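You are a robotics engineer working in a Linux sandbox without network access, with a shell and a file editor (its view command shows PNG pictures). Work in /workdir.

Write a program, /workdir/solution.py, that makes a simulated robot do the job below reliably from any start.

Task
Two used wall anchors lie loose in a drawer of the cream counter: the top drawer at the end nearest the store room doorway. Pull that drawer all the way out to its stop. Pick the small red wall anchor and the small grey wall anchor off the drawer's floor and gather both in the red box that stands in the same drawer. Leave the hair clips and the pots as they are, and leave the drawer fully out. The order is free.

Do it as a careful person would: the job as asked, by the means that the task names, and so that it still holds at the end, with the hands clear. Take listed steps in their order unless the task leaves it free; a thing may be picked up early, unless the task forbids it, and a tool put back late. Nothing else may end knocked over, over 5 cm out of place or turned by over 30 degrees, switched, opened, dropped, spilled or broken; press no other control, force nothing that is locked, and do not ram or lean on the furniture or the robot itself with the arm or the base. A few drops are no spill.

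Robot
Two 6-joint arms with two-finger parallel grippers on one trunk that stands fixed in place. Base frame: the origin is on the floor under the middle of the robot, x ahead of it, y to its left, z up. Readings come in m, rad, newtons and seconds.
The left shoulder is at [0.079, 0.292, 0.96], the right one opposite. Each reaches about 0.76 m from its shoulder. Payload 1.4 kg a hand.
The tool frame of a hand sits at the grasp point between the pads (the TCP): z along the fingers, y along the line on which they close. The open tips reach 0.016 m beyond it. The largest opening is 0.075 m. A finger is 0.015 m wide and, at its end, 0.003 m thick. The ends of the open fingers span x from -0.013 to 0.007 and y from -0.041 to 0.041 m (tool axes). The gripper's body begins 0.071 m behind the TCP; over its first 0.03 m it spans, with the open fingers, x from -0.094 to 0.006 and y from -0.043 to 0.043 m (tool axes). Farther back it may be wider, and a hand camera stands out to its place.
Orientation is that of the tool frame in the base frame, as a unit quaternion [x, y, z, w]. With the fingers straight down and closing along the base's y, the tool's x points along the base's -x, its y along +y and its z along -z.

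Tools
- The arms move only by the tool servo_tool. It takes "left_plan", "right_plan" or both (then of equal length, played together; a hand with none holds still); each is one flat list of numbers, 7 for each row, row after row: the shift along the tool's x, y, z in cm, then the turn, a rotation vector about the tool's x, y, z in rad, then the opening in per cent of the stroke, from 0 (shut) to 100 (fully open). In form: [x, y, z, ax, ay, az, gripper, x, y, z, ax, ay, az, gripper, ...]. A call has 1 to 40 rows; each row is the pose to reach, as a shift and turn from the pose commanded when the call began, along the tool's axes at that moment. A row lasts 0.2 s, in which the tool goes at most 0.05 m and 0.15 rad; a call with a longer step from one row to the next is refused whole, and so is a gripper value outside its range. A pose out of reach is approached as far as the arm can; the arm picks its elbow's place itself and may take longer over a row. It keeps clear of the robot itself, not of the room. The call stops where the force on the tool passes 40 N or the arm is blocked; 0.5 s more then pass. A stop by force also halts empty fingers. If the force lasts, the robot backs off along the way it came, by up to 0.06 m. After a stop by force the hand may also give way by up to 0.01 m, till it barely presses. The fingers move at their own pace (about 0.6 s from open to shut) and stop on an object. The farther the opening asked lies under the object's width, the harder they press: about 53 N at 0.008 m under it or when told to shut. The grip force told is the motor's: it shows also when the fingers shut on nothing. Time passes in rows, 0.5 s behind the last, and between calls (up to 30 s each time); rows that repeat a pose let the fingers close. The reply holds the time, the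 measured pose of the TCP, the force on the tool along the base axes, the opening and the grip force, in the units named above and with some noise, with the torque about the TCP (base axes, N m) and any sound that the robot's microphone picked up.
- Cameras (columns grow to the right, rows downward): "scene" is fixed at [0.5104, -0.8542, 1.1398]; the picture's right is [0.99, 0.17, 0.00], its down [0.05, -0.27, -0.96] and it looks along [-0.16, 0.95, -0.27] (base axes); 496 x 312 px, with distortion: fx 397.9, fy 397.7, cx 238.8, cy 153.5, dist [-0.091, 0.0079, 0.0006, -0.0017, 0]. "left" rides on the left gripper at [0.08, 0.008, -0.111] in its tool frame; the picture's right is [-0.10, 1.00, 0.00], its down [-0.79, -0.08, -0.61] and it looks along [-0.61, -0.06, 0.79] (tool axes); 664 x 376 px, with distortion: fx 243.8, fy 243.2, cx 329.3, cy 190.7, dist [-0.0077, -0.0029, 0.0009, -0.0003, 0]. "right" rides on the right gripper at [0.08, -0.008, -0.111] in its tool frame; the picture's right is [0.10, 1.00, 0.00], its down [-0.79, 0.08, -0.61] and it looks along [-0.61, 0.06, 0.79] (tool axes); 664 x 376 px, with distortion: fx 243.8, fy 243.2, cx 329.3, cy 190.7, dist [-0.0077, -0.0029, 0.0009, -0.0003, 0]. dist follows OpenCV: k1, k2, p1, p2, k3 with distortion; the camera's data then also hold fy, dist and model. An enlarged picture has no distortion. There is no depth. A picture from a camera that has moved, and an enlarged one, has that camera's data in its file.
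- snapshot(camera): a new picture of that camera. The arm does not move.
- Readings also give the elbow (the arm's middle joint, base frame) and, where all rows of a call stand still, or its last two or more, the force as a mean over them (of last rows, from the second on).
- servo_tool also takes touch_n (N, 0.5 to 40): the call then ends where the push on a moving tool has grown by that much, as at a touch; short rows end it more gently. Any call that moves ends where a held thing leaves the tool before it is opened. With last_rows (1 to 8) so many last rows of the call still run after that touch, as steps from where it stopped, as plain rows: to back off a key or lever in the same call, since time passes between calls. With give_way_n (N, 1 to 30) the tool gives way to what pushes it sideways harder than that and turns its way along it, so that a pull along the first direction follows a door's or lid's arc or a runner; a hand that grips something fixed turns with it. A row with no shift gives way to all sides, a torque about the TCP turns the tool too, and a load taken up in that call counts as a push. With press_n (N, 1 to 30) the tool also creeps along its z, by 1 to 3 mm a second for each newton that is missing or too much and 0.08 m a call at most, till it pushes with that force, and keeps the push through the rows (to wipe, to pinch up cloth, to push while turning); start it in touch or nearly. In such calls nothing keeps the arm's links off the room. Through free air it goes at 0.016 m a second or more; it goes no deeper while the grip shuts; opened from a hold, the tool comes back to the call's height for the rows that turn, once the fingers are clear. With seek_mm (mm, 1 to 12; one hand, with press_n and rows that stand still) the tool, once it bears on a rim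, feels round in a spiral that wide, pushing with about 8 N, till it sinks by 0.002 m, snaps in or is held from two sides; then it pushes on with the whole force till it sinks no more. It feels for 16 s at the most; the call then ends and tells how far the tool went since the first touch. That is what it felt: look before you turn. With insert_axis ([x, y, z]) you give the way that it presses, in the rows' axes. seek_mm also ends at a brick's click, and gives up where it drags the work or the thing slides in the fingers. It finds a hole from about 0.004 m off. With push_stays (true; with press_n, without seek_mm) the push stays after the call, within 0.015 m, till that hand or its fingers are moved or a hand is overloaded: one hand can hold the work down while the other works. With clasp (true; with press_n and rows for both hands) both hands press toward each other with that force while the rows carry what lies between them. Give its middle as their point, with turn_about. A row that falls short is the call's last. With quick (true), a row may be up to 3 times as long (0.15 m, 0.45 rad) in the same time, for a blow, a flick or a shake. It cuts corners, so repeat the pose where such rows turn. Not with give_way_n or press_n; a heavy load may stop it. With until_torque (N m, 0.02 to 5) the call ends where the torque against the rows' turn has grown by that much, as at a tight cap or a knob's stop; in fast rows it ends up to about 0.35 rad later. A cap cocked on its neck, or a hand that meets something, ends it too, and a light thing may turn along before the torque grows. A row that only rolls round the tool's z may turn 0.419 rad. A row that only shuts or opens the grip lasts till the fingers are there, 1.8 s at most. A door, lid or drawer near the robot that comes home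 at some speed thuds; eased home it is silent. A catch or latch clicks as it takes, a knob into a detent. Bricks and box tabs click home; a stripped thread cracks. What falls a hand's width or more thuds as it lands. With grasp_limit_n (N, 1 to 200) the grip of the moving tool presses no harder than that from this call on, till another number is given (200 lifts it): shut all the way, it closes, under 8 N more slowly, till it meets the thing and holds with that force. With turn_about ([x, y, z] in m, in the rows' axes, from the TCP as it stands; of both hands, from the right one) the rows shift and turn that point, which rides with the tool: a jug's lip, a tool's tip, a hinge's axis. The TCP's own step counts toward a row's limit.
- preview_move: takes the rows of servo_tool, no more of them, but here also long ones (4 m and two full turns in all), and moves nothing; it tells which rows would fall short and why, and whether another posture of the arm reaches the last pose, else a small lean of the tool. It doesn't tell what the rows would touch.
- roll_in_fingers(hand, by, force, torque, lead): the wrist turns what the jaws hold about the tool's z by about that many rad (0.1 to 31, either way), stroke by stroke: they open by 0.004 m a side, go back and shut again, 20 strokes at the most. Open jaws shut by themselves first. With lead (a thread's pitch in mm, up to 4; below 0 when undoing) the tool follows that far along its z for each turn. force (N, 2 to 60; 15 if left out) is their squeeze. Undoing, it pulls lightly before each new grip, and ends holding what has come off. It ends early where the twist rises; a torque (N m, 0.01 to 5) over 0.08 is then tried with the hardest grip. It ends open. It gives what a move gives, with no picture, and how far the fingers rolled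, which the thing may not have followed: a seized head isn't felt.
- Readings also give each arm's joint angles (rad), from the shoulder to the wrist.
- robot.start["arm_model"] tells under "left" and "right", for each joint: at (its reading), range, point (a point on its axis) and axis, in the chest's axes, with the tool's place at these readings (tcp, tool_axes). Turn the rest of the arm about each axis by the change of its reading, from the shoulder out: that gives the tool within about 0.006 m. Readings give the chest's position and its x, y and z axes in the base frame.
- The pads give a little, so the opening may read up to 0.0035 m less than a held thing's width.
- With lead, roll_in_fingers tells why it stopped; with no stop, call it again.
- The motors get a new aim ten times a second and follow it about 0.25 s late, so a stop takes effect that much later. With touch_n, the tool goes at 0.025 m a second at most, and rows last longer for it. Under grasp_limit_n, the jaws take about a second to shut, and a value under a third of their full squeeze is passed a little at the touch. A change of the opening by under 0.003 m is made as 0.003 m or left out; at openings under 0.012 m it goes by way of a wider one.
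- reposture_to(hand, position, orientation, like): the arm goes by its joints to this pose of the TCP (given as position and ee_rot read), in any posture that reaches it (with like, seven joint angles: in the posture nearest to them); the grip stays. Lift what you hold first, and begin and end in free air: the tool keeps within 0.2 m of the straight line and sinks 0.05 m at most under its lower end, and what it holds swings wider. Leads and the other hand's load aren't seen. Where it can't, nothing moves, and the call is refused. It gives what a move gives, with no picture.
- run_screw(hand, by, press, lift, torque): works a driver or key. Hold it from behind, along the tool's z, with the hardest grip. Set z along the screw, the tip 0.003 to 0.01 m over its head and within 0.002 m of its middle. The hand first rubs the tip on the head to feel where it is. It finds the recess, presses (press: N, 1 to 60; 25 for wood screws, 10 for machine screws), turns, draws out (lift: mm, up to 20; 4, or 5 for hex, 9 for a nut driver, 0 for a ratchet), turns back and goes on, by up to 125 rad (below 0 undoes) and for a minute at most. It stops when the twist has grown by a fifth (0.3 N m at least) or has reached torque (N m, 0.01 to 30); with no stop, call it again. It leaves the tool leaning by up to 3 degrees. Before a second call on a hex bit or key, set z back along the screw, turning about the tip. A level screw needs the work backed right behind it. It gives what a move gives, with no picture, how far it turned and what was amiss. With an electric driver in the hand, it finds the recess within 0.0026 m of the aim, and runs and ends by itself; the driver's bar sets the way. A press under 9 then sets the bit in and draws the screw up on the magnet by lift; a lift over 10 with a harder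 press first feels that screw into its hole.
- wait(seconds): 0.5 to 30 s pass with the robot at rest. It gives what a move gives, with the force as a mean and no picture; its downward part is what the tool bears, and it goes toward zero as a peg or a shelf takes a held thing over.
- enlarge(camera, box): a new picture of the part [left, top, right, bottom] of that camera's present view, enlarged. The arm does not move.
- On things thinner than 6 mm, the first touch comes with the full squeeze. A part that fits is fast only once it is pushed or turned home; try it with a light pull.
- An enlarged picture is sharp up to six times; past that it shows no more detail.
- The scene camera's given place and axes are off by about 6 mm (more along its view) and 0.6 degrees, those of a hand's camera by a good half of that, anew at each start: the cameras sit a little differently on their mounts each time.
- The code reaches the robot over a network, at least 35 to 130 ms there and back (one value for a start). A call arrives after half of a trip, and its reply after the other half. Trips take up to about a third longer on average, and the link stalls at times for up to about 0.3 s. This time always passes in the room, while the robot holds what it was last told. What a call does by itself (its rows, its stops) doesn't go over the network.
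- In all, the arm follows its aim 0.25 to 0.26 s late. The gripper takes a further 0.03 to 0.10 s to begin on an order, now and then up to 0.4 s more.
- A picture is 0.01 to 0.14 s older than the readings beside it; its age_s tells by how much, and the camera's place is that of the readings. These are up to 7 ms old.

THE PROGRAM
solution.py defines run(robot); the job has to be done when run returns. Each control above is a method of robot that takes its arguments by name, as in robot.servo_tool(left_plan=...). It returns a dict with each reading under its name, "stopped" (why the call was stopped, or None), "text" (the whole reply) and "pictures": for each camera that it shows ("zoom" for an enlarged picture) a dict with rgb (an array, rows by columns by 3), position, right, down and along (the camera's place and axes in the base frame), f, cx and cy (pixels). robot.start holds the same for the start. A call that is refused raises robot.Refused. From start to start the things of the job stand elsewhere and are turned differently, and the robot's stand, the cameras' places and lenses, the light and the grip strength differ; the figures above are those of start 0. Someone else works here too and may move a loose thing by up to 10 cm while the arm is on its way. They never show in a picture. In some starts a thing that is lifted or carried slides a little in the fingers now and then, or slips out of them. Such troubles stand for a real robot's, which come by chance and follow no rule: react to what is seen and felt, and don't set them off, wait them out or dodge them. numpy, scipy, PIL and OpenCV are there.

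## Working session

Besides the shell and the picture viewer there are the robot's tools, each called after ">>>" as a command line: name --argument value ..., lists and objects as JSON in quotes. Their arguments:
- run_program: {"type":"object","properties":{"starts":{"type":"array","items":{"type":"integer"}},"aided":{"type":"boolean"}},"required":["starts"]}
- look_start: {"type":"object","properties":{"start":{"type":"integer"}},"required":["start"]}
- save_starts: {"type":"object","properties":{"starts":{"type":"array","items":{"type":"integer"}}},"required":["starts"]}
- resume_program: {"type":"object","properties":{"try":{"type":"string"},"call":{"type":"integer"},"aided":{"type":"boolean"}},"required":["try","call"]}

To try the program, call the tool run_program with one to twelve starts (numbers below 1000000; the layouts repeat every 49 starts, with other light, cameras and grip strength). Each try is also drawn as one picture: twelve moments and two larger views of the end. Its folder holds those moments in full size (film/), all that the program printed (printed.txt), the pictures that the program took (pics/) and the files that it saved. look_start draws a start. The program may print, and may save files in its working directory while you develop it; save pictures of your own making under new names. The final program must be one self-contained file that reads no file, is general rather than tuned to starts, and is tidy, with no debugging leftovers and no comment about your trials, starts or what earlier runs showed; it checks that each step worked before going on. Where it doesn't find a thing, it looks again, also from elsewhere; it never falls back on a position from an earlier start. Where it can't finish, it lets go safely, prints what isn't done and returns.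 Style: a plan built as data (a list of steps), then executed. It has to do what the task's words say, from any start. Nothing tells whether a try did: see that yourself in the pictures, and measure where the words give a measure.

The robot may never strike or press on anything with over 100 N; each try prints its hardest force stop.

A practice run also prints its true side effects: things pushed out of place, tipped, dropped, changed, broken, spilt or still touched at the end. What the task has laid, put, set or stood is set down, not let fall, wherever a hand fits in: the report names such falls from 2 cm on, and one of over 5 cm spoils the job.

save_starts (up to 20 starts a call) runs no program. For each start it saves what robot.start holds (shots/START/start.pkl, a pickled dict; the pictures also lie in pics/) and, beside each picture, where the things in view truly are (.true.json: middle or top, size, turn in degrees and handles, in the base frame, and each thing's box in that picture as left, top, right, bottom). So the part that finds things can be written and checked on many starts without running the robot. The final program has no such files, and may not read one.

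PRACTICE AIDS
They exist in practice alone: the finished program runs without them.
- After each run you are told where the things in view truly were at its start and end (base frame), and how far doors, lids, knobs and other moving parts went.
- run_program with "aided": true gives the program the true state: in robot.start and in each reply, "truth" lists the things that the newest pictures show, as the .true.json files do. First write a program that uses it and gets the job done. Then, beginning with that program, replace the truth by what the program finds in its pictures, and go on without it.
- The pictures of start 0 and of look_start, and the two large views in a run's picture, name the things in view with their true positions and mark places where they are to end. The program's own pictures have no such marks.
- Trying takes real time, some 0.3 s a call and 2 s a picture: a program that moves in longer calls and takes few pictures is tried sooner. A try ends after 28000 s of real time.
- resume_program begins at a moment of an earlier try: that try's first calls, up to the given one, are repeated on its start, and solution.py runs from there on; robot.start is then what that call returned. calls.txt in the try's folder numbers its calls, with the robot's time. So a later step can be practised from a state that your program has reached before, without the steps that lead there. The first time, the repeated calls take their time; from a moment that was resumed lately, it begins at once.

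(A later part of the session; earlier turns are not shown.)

```bash
cd /workdir; cat src/d_move.py; cat tools/mock.py
```

```text
# ------------------------------------------------------------------------------------------- moving and looking

NOTHING = np.zeros((0, 3))


class Hands:
    """Moves the hands to true poses, round what is known to be in the way, and takes their pictures."""

    def __init__(self, robot):
        self.robot, self.estimate, self.contents = robot, Estimate(), Contents()
        self.reply = robot.wait(seconds=0.5)
        self.aim = {hand: self.reading(hand) for hand in SIDE}
        self.opening = {hand: STROKE for hand in SIDE}
        self.load = dict.fromkeys(SIDE, NOTHING)
        self.told_mount, self.last_view, self.parked = {}, {}, set()

    def reading(self, hand):
        return frame(self.reply[hand + "_position"], Rotation.from_quat(self.reply[hand + "_ee_rot"]).as_matrix())

    def width(self, hand):
        return self.reply[hand + "_grip_width"]

    def tool(self, hand):
        """Where the hand truly is."""
        return self.estimate.tool(hand, arm_joints(hand, self.reading(hand)))

    def aimed(self, hand):
        """Where the hand would truly be if it had reached its command."""
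        return self.estimate.tool(hand, arm_joints(hand, self.aim[hand]))

    def picture(self, hand):
        """Takes a picture and fits it to the counter; tells whether its pose can be trusted."""
        view = self.last_view[hand] = View(hand, self.robot.snapshot(camera=hand)["pictures"][hand])
        if hand not in self.told_mount:
            self.told_mount[hand] = inv(self.reading(hand)) @ view.told
            self.estimate.mount[hand] = fit_mount(view, self.told_mount[hand], self.width(hand))
        view.mask_hand(self.estimate.mount[hand], self.width(hand))
        q = arm_joints(hand, view.told @ inv(self.told_mount[hand]))
        if self.estimate.take(view, q, self.contents.blocks()):
            return True
        return view.fit.expected < 50 and self.estimate.doubt(hand) < 0.005

    def look(self, hand):
        """Learns from a picture, or from a second one if the arm may still have swayed; tells whether it could."""
        if not self.picture(hand):
            self.reply = self.robot.wait(seconds=1.5)
            if not self.picture(hand):
                return False
        view = self.last_view[hand]
        if view.out > 0.15 and view.pose[2, 3] > BOX_RIM + 0.02:
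            self.contents.update(view)
        return True

    def play(self, hand, legs, speed=0.15, opening=None, **options):
        """Runs the joint paths one after the other, easing in and out; tells why the robot stopped, if it did."""
        self.opening[hand] = self.opening[hand] if opening is None else opening
        self.parked.discard(hand)
        poses = []
        for leg in legs:
            tools = arm_chain(hand, leg)[0]
            steps = between(tools[:-1], tools[1:])
            rows = np.r_[0, np.cumsum(np.maximum(norm(steps[:, :3]) / (0.2 * speed), norm(steps[:, 3:]) / 0.11) + 1e-6)]
            marks = rows[-1] * np.sin(np.linspace(0, np.pi / 2, int(1.4 * rows[-1]) + 6)[1:]) ** 2
            poses += list(arm_chain(hand, np.transpose([np.interp(marks, rows, joint) for joint in leg.T]))[0])
            poses.append(poses[-1])
        for first in range(0, len(poses), 40):
            batch = np.array(poses[first:first + 40])
            rows = np.c_[between(self.aim[hand], batch) * [100, 100, 100, 1, 1, 1],
                         np.full(len(batch), 100 * self.opening[hand] / STROKE)]
            self.reply = self.robot.servo_tool(**{hand + "_plan": rows.ravel().tolist()}, **options)
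            if self.reply["stopped"]:
                way = np.concatenate([line(a, b) for a, b in zip([self.aim[hand], *batch], batch)])
                self.aim[hand] = way[norm(between(way, self.reading(hand)) * [1, 1, 1, 0.2, 0.2, 0.2]).argmin()]
                return self.reply["stopped"]
            self.aim[hand] = batch[-1]
        return None

    def slide(self, hand, *goals, **options):
        """Goes straight from pose to pose."""
        way = (self.aimed(hand),) + goals
        return self.play(hand, [self.estimate.joints(hand, line(a, b))[0] for a, b in zip(way, way[1:])], **options)

    def grip(self, hand, opening, **options):
        self.slide(hand, self.aimed(hand), opening=opening, **options)
        return self.width(hand)

    def settle(self, hand, goal, tolerance, speed=0.06, **options):
        """Goes straight to a pose and then makes up for the arm's friction and sag."""
        lead, stops = np.zeros(3), 0
        for _ in range(3):
            stopped = self.slide(hand, shifted(goal, lead), speed=speed, **options)
            stops += bool(stopped)
            miss = goal[:3, 3] - self.tool(hand)[:3, 3]
            if norm(miss) < tolerance or stops > 1:
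                break
            lead = lead if stopped else np.clip(lead + 0.85 * miss, -0.015, 0.015)
        if norm(miss) > (tolerance if stops > 1 else 0.018):
            raise Trouble(f"something holds up the {hand} hand")

    def back_off(self, hand, *shifts):
        """Leaves a contact by these shifts; in free air the command and the hand are then taken to agree again."""
        here = self.tool(hand)
        self.slide(hand, *[shifted(here, by) for by in np.cumsum(shifts, 0)], speed=0.1)
        if self.astray(hand):
            self.aim[hand] = self.reading(hand)

    def astray(self, hand):
        miss = between(self.aim[hand], self.reading(hand))
        return norm(miss[:3]) > 0.015 or norm(miss[3:]) > 0.035

    def clearance(self, hand, q, opening, blocks, things=None):
        """The least gap to the blocks, the robot's own beam and the things in the drawer, at each row of joints."""
        estimate = self.estimate
        true = q + estimate.state[estimate.OFFSETS[hand]]
        centres, radii = arm_balls(hand, true, opening)
        tool = arm_chain(hand, true)[0]
        centres = np.concatenate([centres, carried(tool, self.load[hand])], -2)
        radii = np.r_[radii, np.full(len(self.load[hand]), ANCHOR_RADIUS)] + 0.025 * norm(centres - tool[..., None, :3, 3])
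        places = carried(estimate.arm_frame(hand), centres)
        gaps = np.minimum(block_distance(places, blocks), block_distance(centres, BEAM[None]) - 0.008)
        if things is not None:
            gaps = np.minimum(gaps, things(places + [estimate.out, 0, 0]))
        return (gaps - radii).min(-1)

    def blocks(self, floor=True):
        solid = furniture(self.estimate.out)
        return np.r_[surroundings(self.estimate.out), solid if floor else solid[:-1]]

    def route(self, hand, goal, opening):
        """The shortest clear way: draw back from here, swing by the joints, and go straight in at the goal."""
        blocks, things = self.blocks(), self.contents.distance()

        def escapes(end):
            ways = [np.zeros(3)] + [length * way for length in (0.03, 0.07, 0.12, 0.18, 0.25) for way in (
                UP, -end[:3, 2], unit(UP + [-1, 0, 0]), unit(UP + [0.5, 0, 0]))]
            for way in ways:
                q, room = self.estimate.joints(hand, line(end, shifted(end, way), 8))
                if room.min() >= min(0.03, room[0] - 0.005):
                    yield q, norm(way), self.clearance(hand, q, opening, blocks, things)

        leaving, arriving = list(escapes(self.aimed(hand))), list(escapes(goal))
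        wanted = min(0.02, leaving[0][2][0] - 0.002, arriving[0][2][0] - 0.002)
        best, best_gap = None, min(wanted, 0.004) - 1e-6
        for (out, up, out_gaps), (into, down, in_gaps) in sorted(product(leaving, arriving), key=lambda p: p[0][1] + p[1][1]):
            gap = min(out_gaps.min(), in_gaps.min())
            if gap > best_gap:
                swing = np.linspace(out[-1], into[-1], 8 + int(20 * np.abs(out[-1] - into[-1]).max()))
                gaps = self.clearance(hand, swing, opening, blocks, things)
                far = np.minimum(np.arange(len(swing)) + 30 * up, np.arange(len(swing))[::-1] + 30 * down)
                gap = min(gap, (gaps - np.minimum(0.003 * far, max(0, 0.012 - wanted))).min())
                if gap > best_gap:
                    best, best_gap = [out] * int(up > 0) + [swing] + [into[::-1]] * int(down > 0), gap
                    if gap >= wanted:
                        break
        if best is None:
            raise Trouble(f"no clear way for the {hand} hand")
        return best

    def travel(self, hand, goal, opening=None, speed=0.17):
        opening = self.opening[hand] if opening is None else opening
        for _ in range(3):
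            legs = self.route(hand, goal, max(opening, self.width(hand)))
            stopped = self.play(hand, legs, speed, opening)
            if stopped:
                raise Trouble(f"the {hand} hand was stopped: {stopped}")
            if not self.astray(hand):
                return
            self.aim[hand] = self.reading(hand)
        raise Trouble(f"the {hand} hand does not reach its goal")

    def is_above(self, hand, goal, height, beside, turned):
        miss = self.tool(hand)[:3, 3] - goal[:3, 3]
        return miss[2] < height + 0.015 and norm(miss[:2]) < beside and norm(between(goal, self.tool(hand))[3:]) < turned

    def park(self, hand):
        """Puts the hand beside its shoulder, clear of the counter and of the other arm's work."""
        if hand not in self.parked:
            tries = grid([0.2, 0.26, 0.14], [0.42, 0.36, 0.5])
            goals = self.estimate.robot_frame() @ frame(
                np.c_[tries * [1, SIDE[hand]], np.full(len(tries), 1.03)], hand_axes([20 * SIDE[hand], 5, 0]))
            q, room = self.estimate.joints(hand, goals)
            gaps = np.minimum(self.clearance(hand, q, STROKE, self.blocks()), 0.05)
            self.travel(hand, goals[(gaps - (room < 0.05)).argmax()], speed=0.2)
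            self.parked.add(hand)

    def use(self, hand):
        self.park("left" if hand == "right" else "right")

    def strain(self, hand, poses):
        """A cost that grows as a joint nears an end of its range."""
        room = self.estimate.joints(hand, poses)[1]
        return np.where(room < 0.04, np.inf, 30 * np.maximum(0.2 - room, 0) ** 2)

    def cheapest(self, hand, ways, cost, gaps, wanted, least, limit=np.inf):
        """The index and cost of the best way, each being a row of poses; `gaps` tells how clear joint angles are."""
        cost = cost + self.strain(hand, ways).max(1)
        order, best = np.argsort(cost), (None, limit)
        for batch in np.array_split(order, 1 + len(order) // 200):
            total = cost[batch]
            for stage in range(ways.shape[1]):
                batch, total = batch[total < best[1]], total[total < best[1]]
                if len(batch):
                    gap = gaps(self.estimate.joints(hand, ways[batch, stage])[0])
                    penalty = np.where(gap < least, np.inf, 3 * np.maximum(1 - gap / wanted, 0) ** 2)
                    total = np.maximum(total, cost[batch] + penalty)
            if total.min(initial=np.inf) < best[1]:
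                best = batch[total.argmin()], total.min()
        return best

    def swing_cost(self, hand, poses):
        """Favours the hand at work, and poses near the one that it has."""
        turn = np.abs(self.estimate.joints(hand, poses)[0] - arm_joints(hand, self.aim[hand])).max(-1)
        return 0.15 * np.minimum(turn, 0.3) / 0.3 + 0.05 * turn + 0.2 * (hand in self.parked)


"""kinematic mock with true perception: tests the logic and the planners"""
import sys;sys.path.insert(0,'tools')
import prog
from prog import *
import pickle,time,traceback
np.set_printoptions(precision=1,suppress=True,linewidth=220)
ST=pickle.load(open('shots/0/start.pkl','rb'))
class Robot:
    class Refused(Exception): pass
    def __init__(s,seed,wild=False,slip=0):
        r=s.r=np.random.default_rng(seed);s.slip=slip
        s.stand=np.array([r.choice([.545,.595,.645]),r.choice([0,.05,.1]),0]);s.C=inv(pose((*s.stand[:2],0),(0,0,s.stand[2])))
        s.cmd={h:frame(ST[h+'_position'],Rotation.from_quat(ST[h+'_ee_rot']).as_matrix()) for h in SIDE};s.read=dict(s.cmd)
        s.w={h:STROKE for h in SIDE};s.out=0;s.held={};s.n=0;s.worst=1
        s.pots=[np.array([.405,-.01]),np.array([.405,-.11])]
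        s.box=np.array([r.uniform(.126,.165),r.uniform(-.145,-.11),r.uniform(0,np.pi)])
        y0=r.uniform(-.01,.05);s.clips=grid(np.arange(.09,.275,.03),[y0,y0+.076])
        s.clutter=((np.abs(MAP[:,:,None]-s.clips)<[.007,.029]).all(-1)).any(-1)
        s.anch={}
        for c in COLOURS:
            while True:
                a=Anchor(r.uniform([.08,-.21],[.37,.21]) if wild else r.uniform([.23,-.2],[.36,0]),r.uniform(0,np.pi),2);P=anchor_points(a)
                C=Contents();C.box,C.pots,C.clutter=s.box,s.pots,s.clutter
                if C.distance()(P).min()>0.006 and np.abs(P[:,1]).max()<INNER_SIDE-0.005 and P[:,0].min()>INNER_FRONT+.005 and norm(a.centre-s.box[:2])>.05 and all(norm(P[:,None]-anchor_points(o)).min()>0.012 for o in s.anch.values()): break
            s.anch[c]=a
    def reply(s,stop=None):
        o={'stopped':stop}
        for h in SIDE: o.update({h+'_position':s.read[h][:3,3],h+'_ee_rot':Rotation.from_matrix(s.read[h][:3,:3]).as_quat(),h+'_grip_width':s.w[h]})
        return o
    def wait(s,**k): return s.reply()
    def servo_tool(s,**k):
        s.n+=1;h='left' if 'left_plan' in k else 'right';rows=np.reshape(k[h+'_plan'],(-1,7));base=s.cmd[h];prev=np.zeros(6)
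        assert len(rows)<=40 and 0<=rows[:,6].min() and rows[:,6].max()<=100
        for row in rows:
            st=row[:6]/[100,100,100,1,1,1];d=between(nudge(prev),nudge(st));prev=st
            assert norm(d[:3])<=0.05 and norm(d[3:])<=0.15,d
            s.cmd[h]=base@nudge(st);T=s.C@s.cmd[h];op=row[6]/100*STROKE
            assert joint_room(arm_joints(h,s.cmd[h]))>-0.01 or T[0,3]<-0.3,('out of reach',T[:3,3])
            p=T[:3,3]+[s.out,0,0]
            if op>0: 
                if s.held.get(h) in COLOURS: s.drop(h,T)
                s.held.pop(h,None);s.w[h]=op
            elif h not in s.held:
                if s.w[h]>0.015:
                    if norm(p-[0,0,HANDLE_Z])<0.01: s.held[h]='handle';s.w[h]=.0098
                    for c,a in s.anch.items():
                        if norm(carried(T,np.array([[0,0,.012]]))[0]+[s.out,0,0]-at_height(a.centre,LYING))<0.02:
                            s.held[h]=c;s.loc=carried(inv(T),anchor_points(a)-[s.out,0,0]);s.w[h]=.0074 if s.w[h]<.04 else .037
                    if s.held.get(h) in COLOURS: del s.anch[s.held[h]]
                if h not in s.held: s.w[h]=0
            if s.held.get(h)=='handle': s.out=-T[0,3]
            elif T[2,3]<0.83 and T[2,3]>0.81 and -0.1<p[0]<PANEL_BACK+FINGER_FRONT and s.w[h]==0:
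                s.out=min(TRAVEL,PANEL_BACK+FINGER_FRONT-T[0,3]);T[0,3]=PANEL_BACK+FINGER_FRONT-s.out
            s.read[h]=inv(s.C)@T
            if s.held.get(h) in COLOURS and s.r.random()<s.slip:
                s.drop(h,T);s.held.pop(h);s.w[h]=0;print('  slip');return s.reply('held thing left')
        return s.reply()
    def drop(s,h,T):
        P=carried(T,s.loc)+[s.out,0,0];d=P[-1]-P[0];s.anch[s.held[h]]=Anchor(P.mean(0)[:2],np.arctan2(d[1],d[0]),2)
    def inbox(s,a): return (np.abs(carried(inv(box_frame(s.box)),at_height(a.centre,0)[None])[0,:2])<BOX_HALF).all()
def look(j,hand):
    R=j.robot;e=j.estimate;e.located=True;e.state[:3]=R.stand;e.set_out(R.out,.001)
    v=View(hand,ST['pictures'][hand]);e.mount[hand]=inv(frame(ST[hand+'_position'],Rotation.from_quat(ST[hand+'_ee_rot']).as_matrix()))@v.told
    v.pose=j.tool(hand)@e.mount[hand];j.last_view[hand]=v;c=j.contents
    if R.out>0.3:
        c.box,c.pots=R.box,R.pots;c.clutter=R.clutter.copy();c.anchors=dict.fromkeys(COLOURS);c.unseen[:]=False
        for k,a in R.anch.items():
            if not R.inbox(a): c.anchors[k]=a;c.clutter|=norm(MAP[:,:,None]-anchor_points(a)[:,:2]).min(-1)<.005
    return True
Hands.look=look
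og=Job.plan_grasp
def pg(j,a,c):
    t=time.time();g=og(j,a,c);g and print('  grasp',a.centre*1000,'%.0f'%np.degrees(a.angle),g.hand,j.note[:3],j.note[3]*1000,g.pinch.opening,'cost %.2f %.1fs'%(g.cost,time.time()-t));return g
Job.plan_grasp=pg
if __name__=='__main__':
    for seed in range(int(sys.argv[1]),int(sys.argv[2])):
        R=Robot(seed,'wild' in sys.argv,0.02 if 'slip' in sys.argv else 0);t=time.time();A=dict(R.anch)
        try: run(R)
        except Exception: traceback.print_exc()
        ok=all(R.inbox(a) for a in R.anch.values()) and len(R.anch)==2 and R.out==TRAVEL
        print(seed,'OK' if ok else 'FAIL',R.stand,'calls',R.n,'%.0fs'%(time.time()-t),'' if ok else [(a.centre*1000,round(np.degrees(a.angle))) for a in A.values()],flush=True)
```

```bash
cd /workdir; cat src/a_model.py src/b_see.py
```

```text
"""Pull the top drawer of the cream counter out to its stop and gather its two wall anchors in its red box.

The arms' readings are off by several degrees, so each hand picture is fitted to the counter's edges; the fits
tell where the counter stands, how far the drawer is out and how each arm differs from its readings.
Unless said otherwise, poses are in the counter's frame: origin on the ground under the shut drawer's handle,
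x into the counter, y to the left, z up.
"""
from collections import namedtuple
from contextlib import suppress
from itertools import product

import cv2
import numpy as np
from scipy.ndimage import gaussian_filter1d, map_coordinates
from scipy.optimize import least_squares
from scipy.spatial.transform import Rotation


class Trouble(Exception):
    """A step did not work."""


# ---------------------------------------------------------------------------------------------------- poses

UP = np.array([0.0, 0.0, 1.0])
inv = np.linalg.inv


def dot(a, b):
    return np.einsum("...i,...i", a, b)


def norm(v):
    return np.sqrt(dot(v, v))


def unit(v):
    return v / norm(v)[..., None]


def grid(*axes):
    """Every combination of the given values, one a row."""
    return np.stack(np.meshgrid(*axes, indexing="ij"), -1).reshape(-1, len(axes))


def frame(position, axes):
    out = np.zeros(np.broadcast_shapes(np.shape(position)[:-1], np.shape(axes)[:-2]) + (4, 4))
    out[..., :3, :3], out[..., :3, 3], out[..., 3, 3] = axes, position, 1
    return out


def pose(position=(0, 0, 0), turn=(0, 0, 0)):
    return frame(position, Rotation.from_rotvec(np.array(turn, float)).as_matrix())


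def nudge(step):
    """The pose of a shift and a rotation vector, six numbers."""
    return pose(step[..., :3], step[..., 3:6])


def between(a, b):
    """Shift and rotation vector from pose a to pose b, in the axes of a."""
    step = inv(a) @ b
    return np.concatenate([step[..., :3, 3], Rotation.from_matrix(step[..., :3, :3]).as_rotvec()], -1)


def carried(poses, points):
    return points @ np.swapaxes(poses[..., :3, :3], -1, -2) + poses[..., None, :3, 3]


def shifted(poses, by):
    return frame(poses[..., :3, 3] + by, poses[..., :3, :3])


def line(a, b, count=10):
    """Poses on the straight way from a to b."""
    return a @ nudge(np.linspace(0, 1, count)[:, None] * between(a, b))


def hand_axes(angles):
    """Fingers down, then (degrees) turned about the vertical, leant toward their backs and toward the tool's y."""
    return Rotation.from_euler("ZYX", np.multiply(angles, [1, -1, 1]), degrees=True).as_matrix() * [-1, 1, -1]


def heading(angle):
    return np.stack([np.cos(angle), np.sin(angle), np.zeros_like(angle)], -1)


# ------------------------------------------------------------------------------------------------- the robot

SIDE = {"left": 1, "right": -1}
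STROKE = 0.075
SHOULDER_OUT, UPPER_ARM, FOREARM, WRIST, ELBOW_BEND = 0.02, 0.264, 0.2522, 0.0739, 0.2403
TOOL_LENGTH, TOOL_OFFSET = 0.1666, 0.0435
JOINT_LOW = np.array([-2.58, -1.535, 0.4, -1.535, 0.035, -2.059])
JOINT_HIGH = np.array([3.0, 2.059, 3.054, 1.535, 3.106, 2.059])
BEAM = np.array([[-0.1, -0.46, 0.82], [0.16, 0.46, 0.875]])
TIP = 0.016
FINGER_Z = [-0.067, -0.055, -0.04, -0.02, -0.01, 0.0, 0.008, TIP]
FINGER_BACK = [-0.094, -0.094, -0.062, -0.04, -0.03, -0.02, -0.012, -0.004]
FINGER_THICK = [0.027, 0.024, 0.018, 0.01, 0.0065, 0.0046, 0.0033, 0.003]
FINGER_FRONT = 0.007


def arm_base(hand):
    return np.array([0.06, 0.3 * SIDE[hand], 0.96])


def arm_chain(hand, q):
    """For joint angles q: the tool's pose, the elbow, the first wrist joint, the second one and its axis."""
    q1, q2, q3, q4, q5, q6 = (q[..., k, None] for k in range(6))
    side = SIDE[hand]
    out = heading(-side * q1[..., 0])
    across = np.cross(UP, out)

    def link(pitch):
        return out * np.sin(pitch) + UP * np.cos(pitch)

    elbow = arm_base(hand) + SHOULDER_OUT * out + UPPER_ARM * link(q2)
    knuckle = elbow + FOREARM * link(q2 + q3 - ELBOW_BEND)
    along = link(q2 + q3 + q4)
    wrist, axis = knuckle + WRIST * along, np.cross(across, along)
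    z = along * np.sin(q5) - side * across * np.cos(q5)
    x = axis * np.cos(q6) - side * np.cross(z, axis) * np.sin(q6)
    tool = frame(wrist + TOOL_LENGTH * z + TOOL_OFFSET * x, np.stack([x, np.cross(z, x), z], -1))
    return tool, elbow, knuckle, wrist, axis


def arm_joints(hand, tool):
    """Joint angles for tool poses; beyond the arm's reach the elbow comes out stretched, which is out of range."""
    side, x, z = SIDE[hand], tool[..., :3, 0], tool[..., :3, 2]
    wrist = tool[..., :3, 3] - TOOL_LENGTH * z - TOOL_OFFSET * x - arm_base(hand)
    swing = np.arctan2(wrist[..., 1], wrist[..., 0])
    out = heading(swing)
    across = np.cross(UP, out)
    pitch = np.arctan2(dot(z, out), z[..., 2]) % (2 * np.pi)
    along = out * np.sin(pitch)[..., None] + UP * np.cos(pitch)[..., None]
    knuckle, axis = wrist - WRIST * along, np.cross(across, along)
    far, high = dot(knuckle, out) - SHOULDER_OUT, knuckle[..., 2]
    bend = np.arccos(np.clip((far**2 + high**2 - UPPER_ARM**2 - FOREARM**2) / (2 * UPPER_ARM * FOREARM), -1, 1))
    q2 = np.arctan2(far, high) - np.arctan2(FOREARM * np.sin(bend), UPPER_ARM + FOREARM * np.cos(bend))
    q3 = bend + ELBOW_BEND
    q5 = np.arccos(np.clip(-side * dot(z, across), -1, 1))
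    q6 = -side * np.arctan2(dot(np.cross(axis, x), z), dot(axis, x))
    return np.stack([-side * swing, q2, q3, pitch - q2 - q3, q5, q6], -1)


def joint_room(q):
    """How far the joint nearest to an end of its range is from it."""
    return np.minimum(q - JOINT_LOW, JOINT_HIGH - q).min(-1)


def finger_points(opening, side):
    """Points on the edges of one finger, in the tool's frame."""
    z = np.r_[np.arange(TIP, -0.04, -0.005), -0.047, -0.055, -0.067]
    back, outer = np.interp(z, FINGER_Z, FINGER_BACK), opening / 2 + np.interp(z, FINGER_Z, FINGER_THICK)
    front, inner = np.full_like(z, FINGER_FRONT), np.full_like(z, opening / 2)
    edges = (front, inner), (front, outer), ((front + back) / 2, outer), (back, outer), (back, inner)
    return np.concatenate([np.c_[x, side * y, z] for x, y in edges])


def finger_tips(opening):
    half = opening / 2 + FINGER_THICK[-1]
    return grid([FINGER_BACK[-1], FINGER_FRONT], [-half, half], [TIP])


def body_points(opening):
    half = max(0.043, opening / 2 + 0.025)
    return grid(np.linspace(-0.094, 0.006, 7), np.linspace(-half, half, 6), [-0.067, -0.09])


def arm_balls(hand, q, opening):
    """Centres and radii of balls that stand for the hand and forearm, at each row of joint angles."""
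    tool, elbow, knuckle, wrist, axis = arm_chain(hand, q)
    rigid = [(np.r_[finger_points(opening, 1), finger_points(opening, -1)], 0.0), (body_points(opening), 0.002),
             (grid([-TOOL_OFFSET], [0], np.linspace(-0.11, -0.19, 5)), 0.031), ([[-0.08, 0, -0.105]], 0.017),
             (grid(np.linspace(0, 0.07, 6), [0.008 * SIDE[hand]], [-0.126]), 0.008),
             ([[0.086, 0.008 * SIDE[hand], -0.125]], 0.02)]
    parts = [(carried(tool, np.array(points)), radius) for points, radius in rigid]
    along = unit(wrist - knuckle)
    rim = [wrist - 0.082 * axis + 0.025 * (np.cos(a) * along + np.sin(a) * np.cross(axis, along))
           for a in np.arange(8) * np.pi / 4]
    parts += [(np.stack(rim, -2), 0.014), ((wrist - 0.05 * axis)[..., None, :], 0.038),
              (np.linspace(knuckle, elbow, 6, axis=-2), 0.042)]
    return np.concatenate([p for p, _ in parts], -2), np.concatenate([np.full(p.shape[-2], r) for p, r in parts])


# ---------------------------------------------------------------------------------------------- the furniture

FACE, HALF_FRONT, NEXT_DOOR = 0.0334, 0.2494, 0.751
GAPS_Z, PLINTH_Z = (0.665, 0.477, 0.2896), 0.1
HANDLE_Z, HANDLE_PITCH, HANDLE_HALF, HANDLE_RADIUS = 0.771, 0.1895, 0.0646, 0.0057
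TOP_FRONT, TOP_END, TOP_UNDER, TOP_Z, RAIL_UNDER = 0.0166, -0.259, 0.8526, 0.8784, 0.8336
PANEL_BACK, PANEL_LOW, PANEL_TOP = 0.0516, 0.67, 0.847
INNER_FRONT, INNER_BACK, INNER_SIDE, OUTER_SIDE, WALL_TOP, FLOOR = 0.0611, 0.511, 0.2125, 0.2227, 0.7954, 0.696
TRAVEL = 0.39


def furniture(out):
    """Solid blocks (low corner, high corner) of the counter with its drawer `out` metres out."""
    drawer = np.array([[[FACE, -HALF_FRONT, PANEL_LOW], [PANEL_BACK, HALF_FRONT, PANEL_TOP]],
                       [[FACE, -OUTER_SIDE, PANEL_LOW], [INNER_FRONT, OUTER_SIDE, WALL_TOP]],
                       [[FACE, -OUTER_SIDE, PANEL_LOW], [INNER_BACK, -INNER_SIDE, WALL_TOP]],
                       [[FACE, INNER_SIDE, PANEL_LOW], [INNER_BACK, OUTER_SIDE, WALL_TOP]],
                       [[FACE, -OUTER_SIDE, PANEL_LOW], [INNER_BACK, OUTER_SIDE, FLOOR]]]) - [out, 0, 0]
    return np.r_[[[[TOP_FRONT, TOP_END, TOP_UNDER], [0.65, 2, TOP_Z]],
                  [[PANEL_BACK, -HALF_FRONT, RAIL_UNDER], [0.11, HALF_FRONT, TOP_Z]]], drawer]


def surroundings(out):
    """Blocks to keep out of besides: the handle, the carcass, the doorway's wall and what stands on the worktop."""
    return np.array([[[-out - HANDLE_RADIUS, -HANDLE_HALF, HANDLE_Z - HANDLE_RADIUS],
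                      [FACE - out, HANDLE_HALF, HANDLE_Z + HANDLE_RADIUS]],
                     [[FACE, OUTER_SIDE, 0], [1, 2, TOP_Z]], [[FACE, -1, 0], [1, -OUTER_SIDE, TOP_Z]],
                     [[FACE, -1, RAIL_UNDER], [1, 2, TOP_Z]], [[-0.02, -1, 0], [1, -0.29, 2]],
                     [[0.07, -1, TOP_Z], [1, 2, 0.96]], [[0.16, -1, TOP_Z], [1, 2, 1.15]]])


def block_distance(points, blocks):
    """Signed distance from points to the nearest of the blocks."""
    columns, nearest = points.reshape(-1, 3).T.astype(np.float32, order="C"), np.inf
    for low, high in blocks[..., None].astype(np.float32):
        over = np.maximum(low - columns, columns - high)
        nearest = np.minimum(nearest, np.sqrt((np.maximum(over, 0) ** 2).sum(0)) + np.minimum(over.max(0), 0))
    return nearest.reshape(points.shape[:-1])


def hidden(eye, points, blocks):
    """Whether a block stands between the eye and each point."""
    ray = points - eye + 1e-9
    eyes, rays = (np.broadcast_to(v, ray.shape).reshape(-1, 3).T.astype(np.float32, order="C") for v in (eye, ray))
    covered = False
    for low, high in blocks[..., None].astype(np.float32):
        a, b = (low + 0.0015 - eyes) / rays, (high - 0.0015 - eyes) / rays
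        enter, leave = np.minimum(a, b).max(0), np.maximum(a, b).min(0)
        covered |= (enter < leave) & (enter < 1) & (leave > 0)
    return covered.reshape(ray.shape[:-1])


def counter_edges(out, shut):
    """The counter's straight edges: how each looks, and its two ends."""
    edges = [("wood" if shut else "step", (TOP_FRONT, TOP_END, TOP_UNDER), (TOP_FRONT, OUTER_SIDE, TOP_UNDER)),
             ("wood", (TOP_FRONT, OUTER_SIDE, TOP_UNDER), (TOP_FRONT, 1.2, TOP_UNDER)),
             ("step", (TOP_FRONT, TOP_END, TOP_Z), (TOP_FRONT, 1.2, TOP_Z)),
             ("step", (TOP_FRONT, TOP_END, TOP_Z), (0.5, TOP_END, TOP_Z)),
             ("gap", (FACE, HALF_FRONT + 0.001, PLINTH_Z), (FACE, HALF_FRONT + 0.001, 0.82 if shut else 0.65)),
             ("gap", (FACE, NEXT_DOOR, PLINTH_Z), (FACE, NEXT_DOOR, 0.65))]
    for z in HANDLE_Z - HANDLE_PITCH * np.arange(4 if shut else 1):
        edges.append(("bar", (-out, 0.012 - HANDLE_HALF, z), (-out, HANDLE_HALF - 0.012, z)))
        edges += [("bar", (0.012 - out, y, z), (FACE - 0.003 - out, y, z)) for y in (HANDLE_HALF, -HANDLE_HALF)]
    if shut:
        edges += [("gap", (FACE, -HALF_FRONT, z), (FACE, HALF_FRONT, z)) for z in GAPS_Z]
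        edges += [("step", (FACE, -HALF_FRONT, PLINTH_Z), (FACE, 1.2, PLINTH_Z)),
                  ("step", (FACE, 0.001 - HALF_FRONT, PLINTH_Z), (FACE, 0.001 - HALF_FRONT, 0.82))]
    else:
        edges += [(kind, (x - out, -half, z), (x - out, half, z)) for kind, x, half, z in (
            ("step", FACE, HALF_FRONT, PANEL_TOP), ("step", PANEL_BACK, HALF_FRONT, PANEL_TOP),
            ("step", INNER_FRONT, INNER_SIDE, WALL_TOP), ("soft", INNER_FRONT, INNER_SIDE, FLOOR),
            ("step", INNER_BACK, INNER_SIDE, WALL_TOP + 0.0034), ("soft", INNER_BACK, INNER_SIDE, FLOOR + 0.003))]
        edges.append(("step", (PANEL_BACK, -INNER_SIDE, RAIL_UNDER), (PANEL_BACK, INNER_SIDE, RAIL_UNDER)))
        edges += [(kind, (near - out, side * y, z), (far, side * y, z)) for side in (1, -1) for kind, near, far, y, z in (
            ("step", FACE, PANEL_BACK - out, HALF_FRONT, PANEL_TOP), ("step", INNER_FRONT, FACE, INNER_SIDE, WALL_TOP),
            ("step", INNER_FRONT, FACE, OUTER_SIDE, WALL_TOP), ("soft", INNER_FRONT, FACE, INNER_SIDE, FLOOR))]
    return [np.array(column) for column in zip(*edges)]


# ------------------------------------------------------------------------------- pictures and where they are from

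class View:
    """An undistorted hand picture; `pose` is its camera's and `out` the drawer's, once they are fitted."""

    def __init__(self, hand, picture):
        self.hand = hand
        self.lens = np.array([[picture["f"], 0, picture["cx"]],
                              [0, picture.get("fy", picture["f"]), picture["cy"]], [0, 0, 1]])
        self.rgb = cv2.undistort(picture["rgb"], self.lens, np.array(picture.get("dist", np.zeros(5))))
        axes = Rotation.from_matrix(np.transpose([picture["right"], picture["down"], picture["along"]]))
        self.told = frame(picture["position"], axes.as_matrix())
        level = np.log(self.rgb.astype(np.float32) + 12)
        self.tones = np.dstack([level.mean(2), level[..., 0] - level[..., 2], level[..., 0] - level[..., 1]])
        self.blocked = self.pose = self.out = self.fit = None

    def pixels(self, points, camera=None):
        local = carried(inv(self.pose if camera is None else camera), points)
        return local[..., :2] / np.maximum(local[..., 2:], 1e-3) * self.lens.diagonal()[:2] + self.lens[:2, 2]

    def mask_hand(self, mount, opening):
        self.blocked = np.ones(self.rgb.shape[:2], np.uint8)
        self.blocked[5:-5, 5:-5] = 0
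        for part in finger_points(opening, 1), finger_points(opening, -1), body_points(opening):
            hull = cv2.convexHull(self.pixels(part, mount).round().astype(np.int32))
            cv2.fillConvexPoly(self.blocked, hull, 1)
            cv2.polylines(self.blocked, [hull], True, 1, 7)

    def in_sight(self, pixels):
        return lookup(self.blocked, pixels) == 0


def lookup(image, pixels):
    """The image at the nearest pixels; places beyond its border read as the border."""
    whole = np.clip(pixels + 0.5, 0, [image.shape[1] - 1, image.shape[0] - 1]).astype(int)
    return image[whole[..., 1], whole[..., 0]]


def sample(image, pixels):
    """The image between its pixels, at a two-dimensional array of places."""
    return cv2.remap(image, np.clip(pixels, -1e4, 1e4).astype(np.float32), None, cv2.INTER_LINEAR,
                     borderMode=cv2.BORDER_REPLICATE)


def fit_mount(view, mount, opening):
    """Where the camera truly sits on the hand, from the outline of the open fingers."""
< truncated lines 313-319 >
...t(np.gradient(view.pixels(points[-1], mount), axis=0))[:, ::-1] * [1, -1]
        normals.append(normal * np.sign(normal[:, :1]) * side * outward)
    points, normals = np.concatenate(points), np.concatenate(normals)
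    shade = cv2.GaussianBlur(np.sqrt(view.rgb.max(2).astype(np.float32)), (0, 0), 1.2)
    slope = np.dstack(np.gradient(shade)[::-1])
    for span, count in (0.011, 23), (0.001, 9):
        tries = shifted(mount, grid(*[np.linspace(-span, span, count)] * 3))
        mount = tries[np.tanh(dot(sample(slope, view.pixels(points, tries)), normals) / 2).sum(1).argmax()]
    return mount


class Lines:
    """The straight lines of a picture, most of which run along the counter's axes."""

    def __init__(self, view):
        grey = cv2.cvtColor(view.rgb, cv2.COLOR_RGB2GRAY)
        found = cv2.createLineSegmentDetector(cv2.LSD_REFINE_STD, 0.8, 0.6, 1.0).detect(grey)[0]
        ends = np.zeros((0, 2, 2)) if found is None else found.reshape(-1, 2, 2).astype(float)
        self.ends = ends[(norm(ends[:, 0] - ends[:, 1]) > 12) & view.in_sight(ends.mean(1))]
        self.length = norm(self.ends[:, 0] - self.ends[:, 1])
        rays = unit(np.concatenate([self.ends, np.ones((len(self.ends), 2, 1))], 2) @ inv(view.lens).T)
        self.normal, self.middle = unit(np.cross(rays[:, 0], rays[:, 1])), unit(rays.sum(1))
        self.shape = grey.shape

    def skew(self, camera):
        """The angle between each line and each of the counter's axes."""
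        axes = np.swapaxes(camera[..., :3, :3], -1, -2)
        return np.abs(self.normal @ axes) / np.sqrt(np.maximum(1 - (self.middle @ axes) ** 2, 0.01))

    def agreement(self, camera):
        return np.exp(-0.5 * (self.skew(camera).min(-1) / 0.025) ** 2) @ self.length

    def nearness(self, camera):
        """For each of the counter's axes, how near each pixel is to a line along it."""
        maps = []
        for along in (self.skew(camera) < 0.03 + 1.5 / self.length[:, None]).T:
            canvas = np.ones(self.shape, np.uint8)
            cv2.polylines(canvas, list(self.ends[along].round().astype(np.int32)), False, 0)
            maps.append(np.exp(-0.5 * (cv2.distanceTransform(canvas, cv2.DIST_L2, 3) / 3.5) ** 2))
        return maps


Fit = namedtuple("Fit", "step information found expected support surprise")


class EdgeFit:
    """Fits a picture to the counter's edges. A step is seven numbers: the camera's shift and turn from where it is
    expected, and the drawer's shift; `spread` is their covariance beforehand."""

    def __init__(self, view, lines, camera, out, spread, things):
        self.view, self.lines, self.camera, self.out, self.spread = view, lines, camera, out, spread
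        self.shut, self.things = out < 0.02, things - [out, 0, 0]
        self.kinds, self.starts, self.ends = counter_edges(out, self.shut)
        _, starts, ends = counter_edges(out + 1, self.shut)
        self.slides = starts - self.starts, ends - self.ends
        self.random = np.random.default_rng(0)

    def places(self, edge, part, step):
        share = part[:, None]
        slide = self.slides[0][edge] * (1 - share) + self.slides[1][edge] * share
        return self.starts[edge] * (1 - share) + self.ends[edge] * share + slide * step[..., 6, None, None]

    def pixels(self, edge, part, step):
        return self.view.pixels(self.places(edge, part, step), self.camera @ nudge(step))

    def unhidden(self, edge, part, step):
        blocks = np.r_[furniture(self.out + step[6])[:1 if self.shut else None], self.things]
        return ~hidden((self.camera @ nudge(step))[:3, 3], self.places(edge, part, step), blocks)

    def search_turn(self):
        """The step after which the picture's lines run along the counter's axes, and the spread that is left."""
        spread = self.spread[3:6, 3:6]
        whiten = inv(np.linalg.cholesky(spread))
        tries = self.random.multivariate_normal(np.zeros(3), 1.5 * spread, 4000)
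        merit = self.lines.agreement(self.camera @ pose(turn=tries)) - 10 * norm(tries @ whiten.T) ** 2
        turn = least_squares(
            lambda w: np.r_[self.lines.skew(self.camera @ pose(turn=w)).min(-1) * self.lines.length, 0.4 * whiten @ w],
            tries[merit.argmax()], loss="cauchy", f_scale=0.4).x
        gain = self.spread[:, 3:6] @ inv(spread + 0.004**2 * np.eye(3))
        return gain @ turn, self.spread - gain @ self.spread[3:6]

    def search_place(self, step, spread):
        """The few most likely steps around this one after which the counter's edges lie on the picture's lines."""
        counts = np.ceil(norm(self.ends - self.starts) / np.where(self.kinds == "bar", 0.012, 0.03)).astype(int)
        edge = np.repeat(np.arange(len(counts)), counts)
        part = np.concatenate([(np.arange(n) + 0.5) / n for n in counts])
        keep = self.unhidden(edge, part, step)
        edge, part = edge[keep], part[keep]
        axis = np.abs(self.ends - self.starts).argmax(1)[edge]
        nearness = np.dstack(self.lines.nearness(self.camera @ nudge(step))) - 0.2
        nearness[self.view.blocked > 0] = 0
        weight = inv(spread)

        def merit(steps):
            near = lookup(nearness, self.pixels(edge, part, steps))[:, np.arange(len(edge)), axis]
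            return near.sum(1) - 0.5 * dot((steps - step) @ weight, steps - step)

        batches = 30 if np.trace(spread) > 0.05**2 else 3
        tries = self.random.multivariate_normal(step, 1.5 * spread, (batches, 1000))
        best = tries.reshape(-1, 7)[np.argsort(np.concatenate([merit(batch) for batch in tries]))[-4 * batches:]]
        for size in 0.012, 0.006, 0.003:
            jitter = self.random.multivariate_normal(np.zeros(7), inv(weight + np.eye(7) / size**2), (len(best), 60))
            best = np.array([tries[merit(tries).argmax()] for tries in best[:, None] + jitter * (np.arange(60) > 0)[:, None]])
        chosen = []
        for candidate in best[np.argsort(-merit(best))]:
            if all(norm(candidate - other) > 0.008 for other in chosen):
                chosen.append(candidate)
        return chosen[:3]

    def stations(self, step):
        """Places on the edges in sight, about ten pixels apart."""
        shape = len(self.kinds), 300
        edge, part = np.repeat(np.arange(shape[0]), shape[1]), np.tile(np.linspace(0, 1, shape[1]), shape[0])
        pixels = self.pixels(edge, part, step)
        seen = (self.view.in_sight(pixels) & self.unhidden(edge, part, step)).reshape(shape)
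        run = np.cumsum(norm(np.diff(pixels.reshape(*shape, 2), axis=1)) * seen[:, 1:] * seen[:, :-1], axis=1)
        chosen = np.pad(np.diff((run + 6) // 10) > 0, ((0, 0), (2, 0))).ravel()
        return edge[chosen], part[chosen]

    def measure(self, edge, part, step, window):
        """Where each edge crosses the normal through its station, and how plain it is there."""
        kind, at = self.kinds[edge], self.pixels(edge, part, step)
        along = unit(self.pixels(edge, part + 1e-3, step) - at)
        normal = along[:, ::-1] * [-1, 1]
        depth = carried(inv(self.camera @ nudge(step)), self.places(edge, part, step))[:, 2]
        radius = (kind == "bar") * HANDLE_RADIUS * self.view.lens[0, 0] / np.maximum(depth, 0.05)
        reach = int(window + radius.max() + 4)
        offsets = np.arange(-reach, reach + 0.1, 0.5)
        across = at[:, None] + offsets[:, None] * normal[:, None]
        profile = np.mean([sample(self.view.tones, across + k * along[:, None]) for k in range(-4, 5, 2)], 0)
        slope = 2 * gaussian_filter1d(profile, 1.6, axis=1, order=1)
        response = np.select([kind[:, None] == k for k in ("gap", "wood", "soft")],
                             [12 * gaussian_filter1d(profile[..., 0], 2, axis=1, order=2), 2 * np.abs(slope[..., 1]),
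                              np.abs(slope[..., 0])], norm(slope * [1, 1.5, 1.5]))
        for k in np.flatnonzero(radius):
            response[k] = np.sqrt(np.interp(offsets + radius[k], offsets, response[k])
                                  * np.interp(offsets - radius[k], offsets, response[k]))
        left, middle, right, offsets = response[:, :-2], response[:, 1:-1], response[:, 2:], offsets[1:-1]
        peaks = middle * (middle >= left) * (middle >= right) * self.view.in_sight(across[:, 1:-1])
        peaks *= np.exp(-(offsets / window) ** 2) * (np.abs(offsets) <= window)
        best = np.arange(len(edge)), peaks.argmax(1)
        offset = offsets[best[1]] + 0.25 * (left - right)[best] / np.minimum((left - 2 * middle + right)[best], -1e-9)
        plain = (peaks[best] > 0.012) * np.tanh(middle[best] / 0.06) / (1 + np.isin(kind, ("soft", "bar")))
        return at + np.clip(offset, -window, window)[:, None] * normal, normal, plain

    def refine(self, step):
        prior, probes = inv(self.spread), np.r_[[np.zeros(7)], 1e-5 * np.eye(7)]
        for window in 7, 5, 4, 3:
            edge, part = self.stations(step)
            if len(edge) < 10:
                return Fit(step, None, 0, 0, 0, 0)
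            target, normal, plain = self.measure(edge, part, step, window)
            for _ in range(4):
                misses = dot(self.pixels(edge, part, step + probes) - target, normal)
                miss, slope = misses[0], (misses[1:] - misses[0]) / 1e-5
                weight = (plain / 0.8) ** 2 / (1 + (miss / max(0.7, window / 4)) ** 2)
                weight /= 1 + np.where(self.kinds[edge] == "soft", 1.2, 0.15) ** 2 * np.bincount(edge, weight)[edge]
                information = slope * weight @ slope.T
                step = step - np.linalg.solve(information + prior, slope @ (weight * miss) + prior @ step)
        found = (plain > 0) & (np.abs(miss) < np.where(self.kinds[edge] == "soft", 2, 1))
        return Fit(step, information, found.sum(), len(edge), plain @ found, step @ prior @ step)

    def fits(self):
        steps = self.search_place(*self.search_turn())
        if np.trace(self.spread) < 0.05**2:
            steps += [np.zeros(7)] + self.search_place(np.zeros(7), self.spread)
        return [self.refine(step) for step in steps]


class Estimate:
    """A Kalman filter over the counter's place (x, y, turn), the drawer's travel and, for each arm, the offsets of
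    its joints and the shift and turn of its base."""

    OUT = 3
    OFFSETS = {"left": slice(4, 10), "right": slice(16, 22)}
    BASE = {"left": slice(10, 16), "right": slice(22, 28)}
    PICTURE_NOISE = np.diag([0.0007] * 3 + [0.002] * 3 + [0.0005]) ** 2

    def __init__(self):
        self.state = np.r_[0.6, np.zeros(27)]
        self.spread = np.diag([0.12, 0.18, 0.2, 0.0003] + ([0.05] * 6 + [0.007] * 3 + [0.012] * 3) * 2) ** 2
        self.mount, self.seen_at, self.located = {}, {}, False

    @property
    def out(self):
        return self.state[self.OUT]

    def set_out(self, out, doubt):
        self.state[self.OUT] = out
        self.spread[self.OUT] = self.spread[:, self.OUT] = 0
        self.spread[self.OUT, self.OUT] = doubt**2

    def robot_frame(self, state=None):
        x, y, turn = (self.state if state is None else state)[:3]
        return inv(pose((x, y, 0), (0, 0, turn)))

    def arm_frame(self, hand, state=None):
        state = self.state if state is None else state
        return self.robot_frame(state) @ pose(arm_base(hand)) @ nudge(state[self.BASE[hand]]) @ pose(-arm_base(hand))

    def tool(self, hand, q, state=None):
        """Where the tool truly is when the joints read q."""
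        state = self.state if state is None else state
        return self.arm_frame(hand, state) @ arm_chain(hand, q + state[self.OFFSETS[hand]])[0]

    def joints(self, hand, tool):
        """What the joints read when the tool truly has this pose, and how much room they have left there."""
        true = arm_joints(hand, inv(self.arm_frame(hand)) @ tool)
        read = true - self.state[self.OFFSETS[hand]]
        return read, np.minimum(joint_room(true), joint_room(read))

    def linearised(self, hand, q, state):
        states = state + np.r_[[np.zeros(len(state))], 1e-5 * np.eye(len(state))]
        cameras = np.array([self.tool(hand, q, s) for s in states]) @ self.mount[hand]
        return cameras[0], np.c_[between(cameras[0], cameras[1:]) / 1e-5, np.arange(len(state)) == self.OUT].T

    def doubt(self, hand):
        """How far the camera may be from where its last picture was taken to be."""
        slope = self.linearised(hand, self.seen_at[hand], self.state)[1][:3]
        return np.sqrt(np.trace(slope @ self.spread @ slope.T))

    def drift(self, hand, q):
        """The offsets change with the posture, and the drawer may creep."""
        index = np.arange(len(self.state))[self.OFFSETS[hand]]
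        self.spread[index, index] += 0.002**2 + 0.008**2 * np.abs(q - self.seen_at.get(hand, q))
        self.spread[self.OUT, self.OUT] += 0.0003**2
        self.seen_at[hand] = q

    def likely_turns(self, view, lines):
        """The ways the counter may face, from the directions of the picture's lines."""
        tilt = np.arange(-0.15, 0.16, 0.025)
        tries = grid(np.arange(-np.pi / 4, np.pi / 4, 0.025), tilt, tilt)
        cameras = frame(np.zeros(3), Rotation.from_euler("ZYX", tries).as_matrix()) @ view.told
        turns = np.pi / 2 * np.arange(-1, 2) - tries[lines.agreement(cameras).argmax(), 0]
        return turns[np.abs(turns) < 1.3]

    def take(self, view, q, things):
        """Fits the view and learns from it; tells whether it fitted. At first the counter is sought all over."""
        self.drift(view.hand, q)
        view.pose, view.out = self.tool(view.hand, q) @ self.mount[view.hand], self.out
        lines, fits = Lines(view), []
        for turn in [self.state[2]] if self.located else self.likely_turns(view, lines):
            state = np.r_[self.state[:2], turn, self.state[3:]]
            camera, slope = self.linearised(view.hand, q, state)
            fitter = EdgeFit(view, lines, camera, self.out, slope @ self.spread @ slope.T + self.PICTURE_NOISE, things)
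            fits += [(fit, camera, state) for fit in fitter.fits()]
        fit, camera, state = max(fits, key=lambda f: 2 * f[0].support - 0.5 * f[0].expected - 1.5 * f[0].surprise)
        view.fit = fit
        least, share = (30, 0.6) if self.located else (100, 0.8)
        if fit.found < max(least, share * fit.expected) or fit.surprise > 50:
            return False
        view.pose, view.out = camera @ nudge(fit.step), self.out + fit.step[6]
        noise, self.state, self.located = inv(fit.information + np.eye(7)) + self.PICTURE_NOISE, state, True
        for _ in range(4):
            camera, slope = self.linearised(view.hand, q, self.state)
            gain = self.spread @ slope.T @ inv(slope @ self.spread @ slope.T + noise)
            miss = np.r_[between(camera, view.pose), view.out - self.out]
            self.state = state + gain @ (miss + slope @ (self.state - state))
        self.spread -= gain @ slope @ self.spread
        self.spread = (self.spread + self.spread.T) / 2
        return True
```

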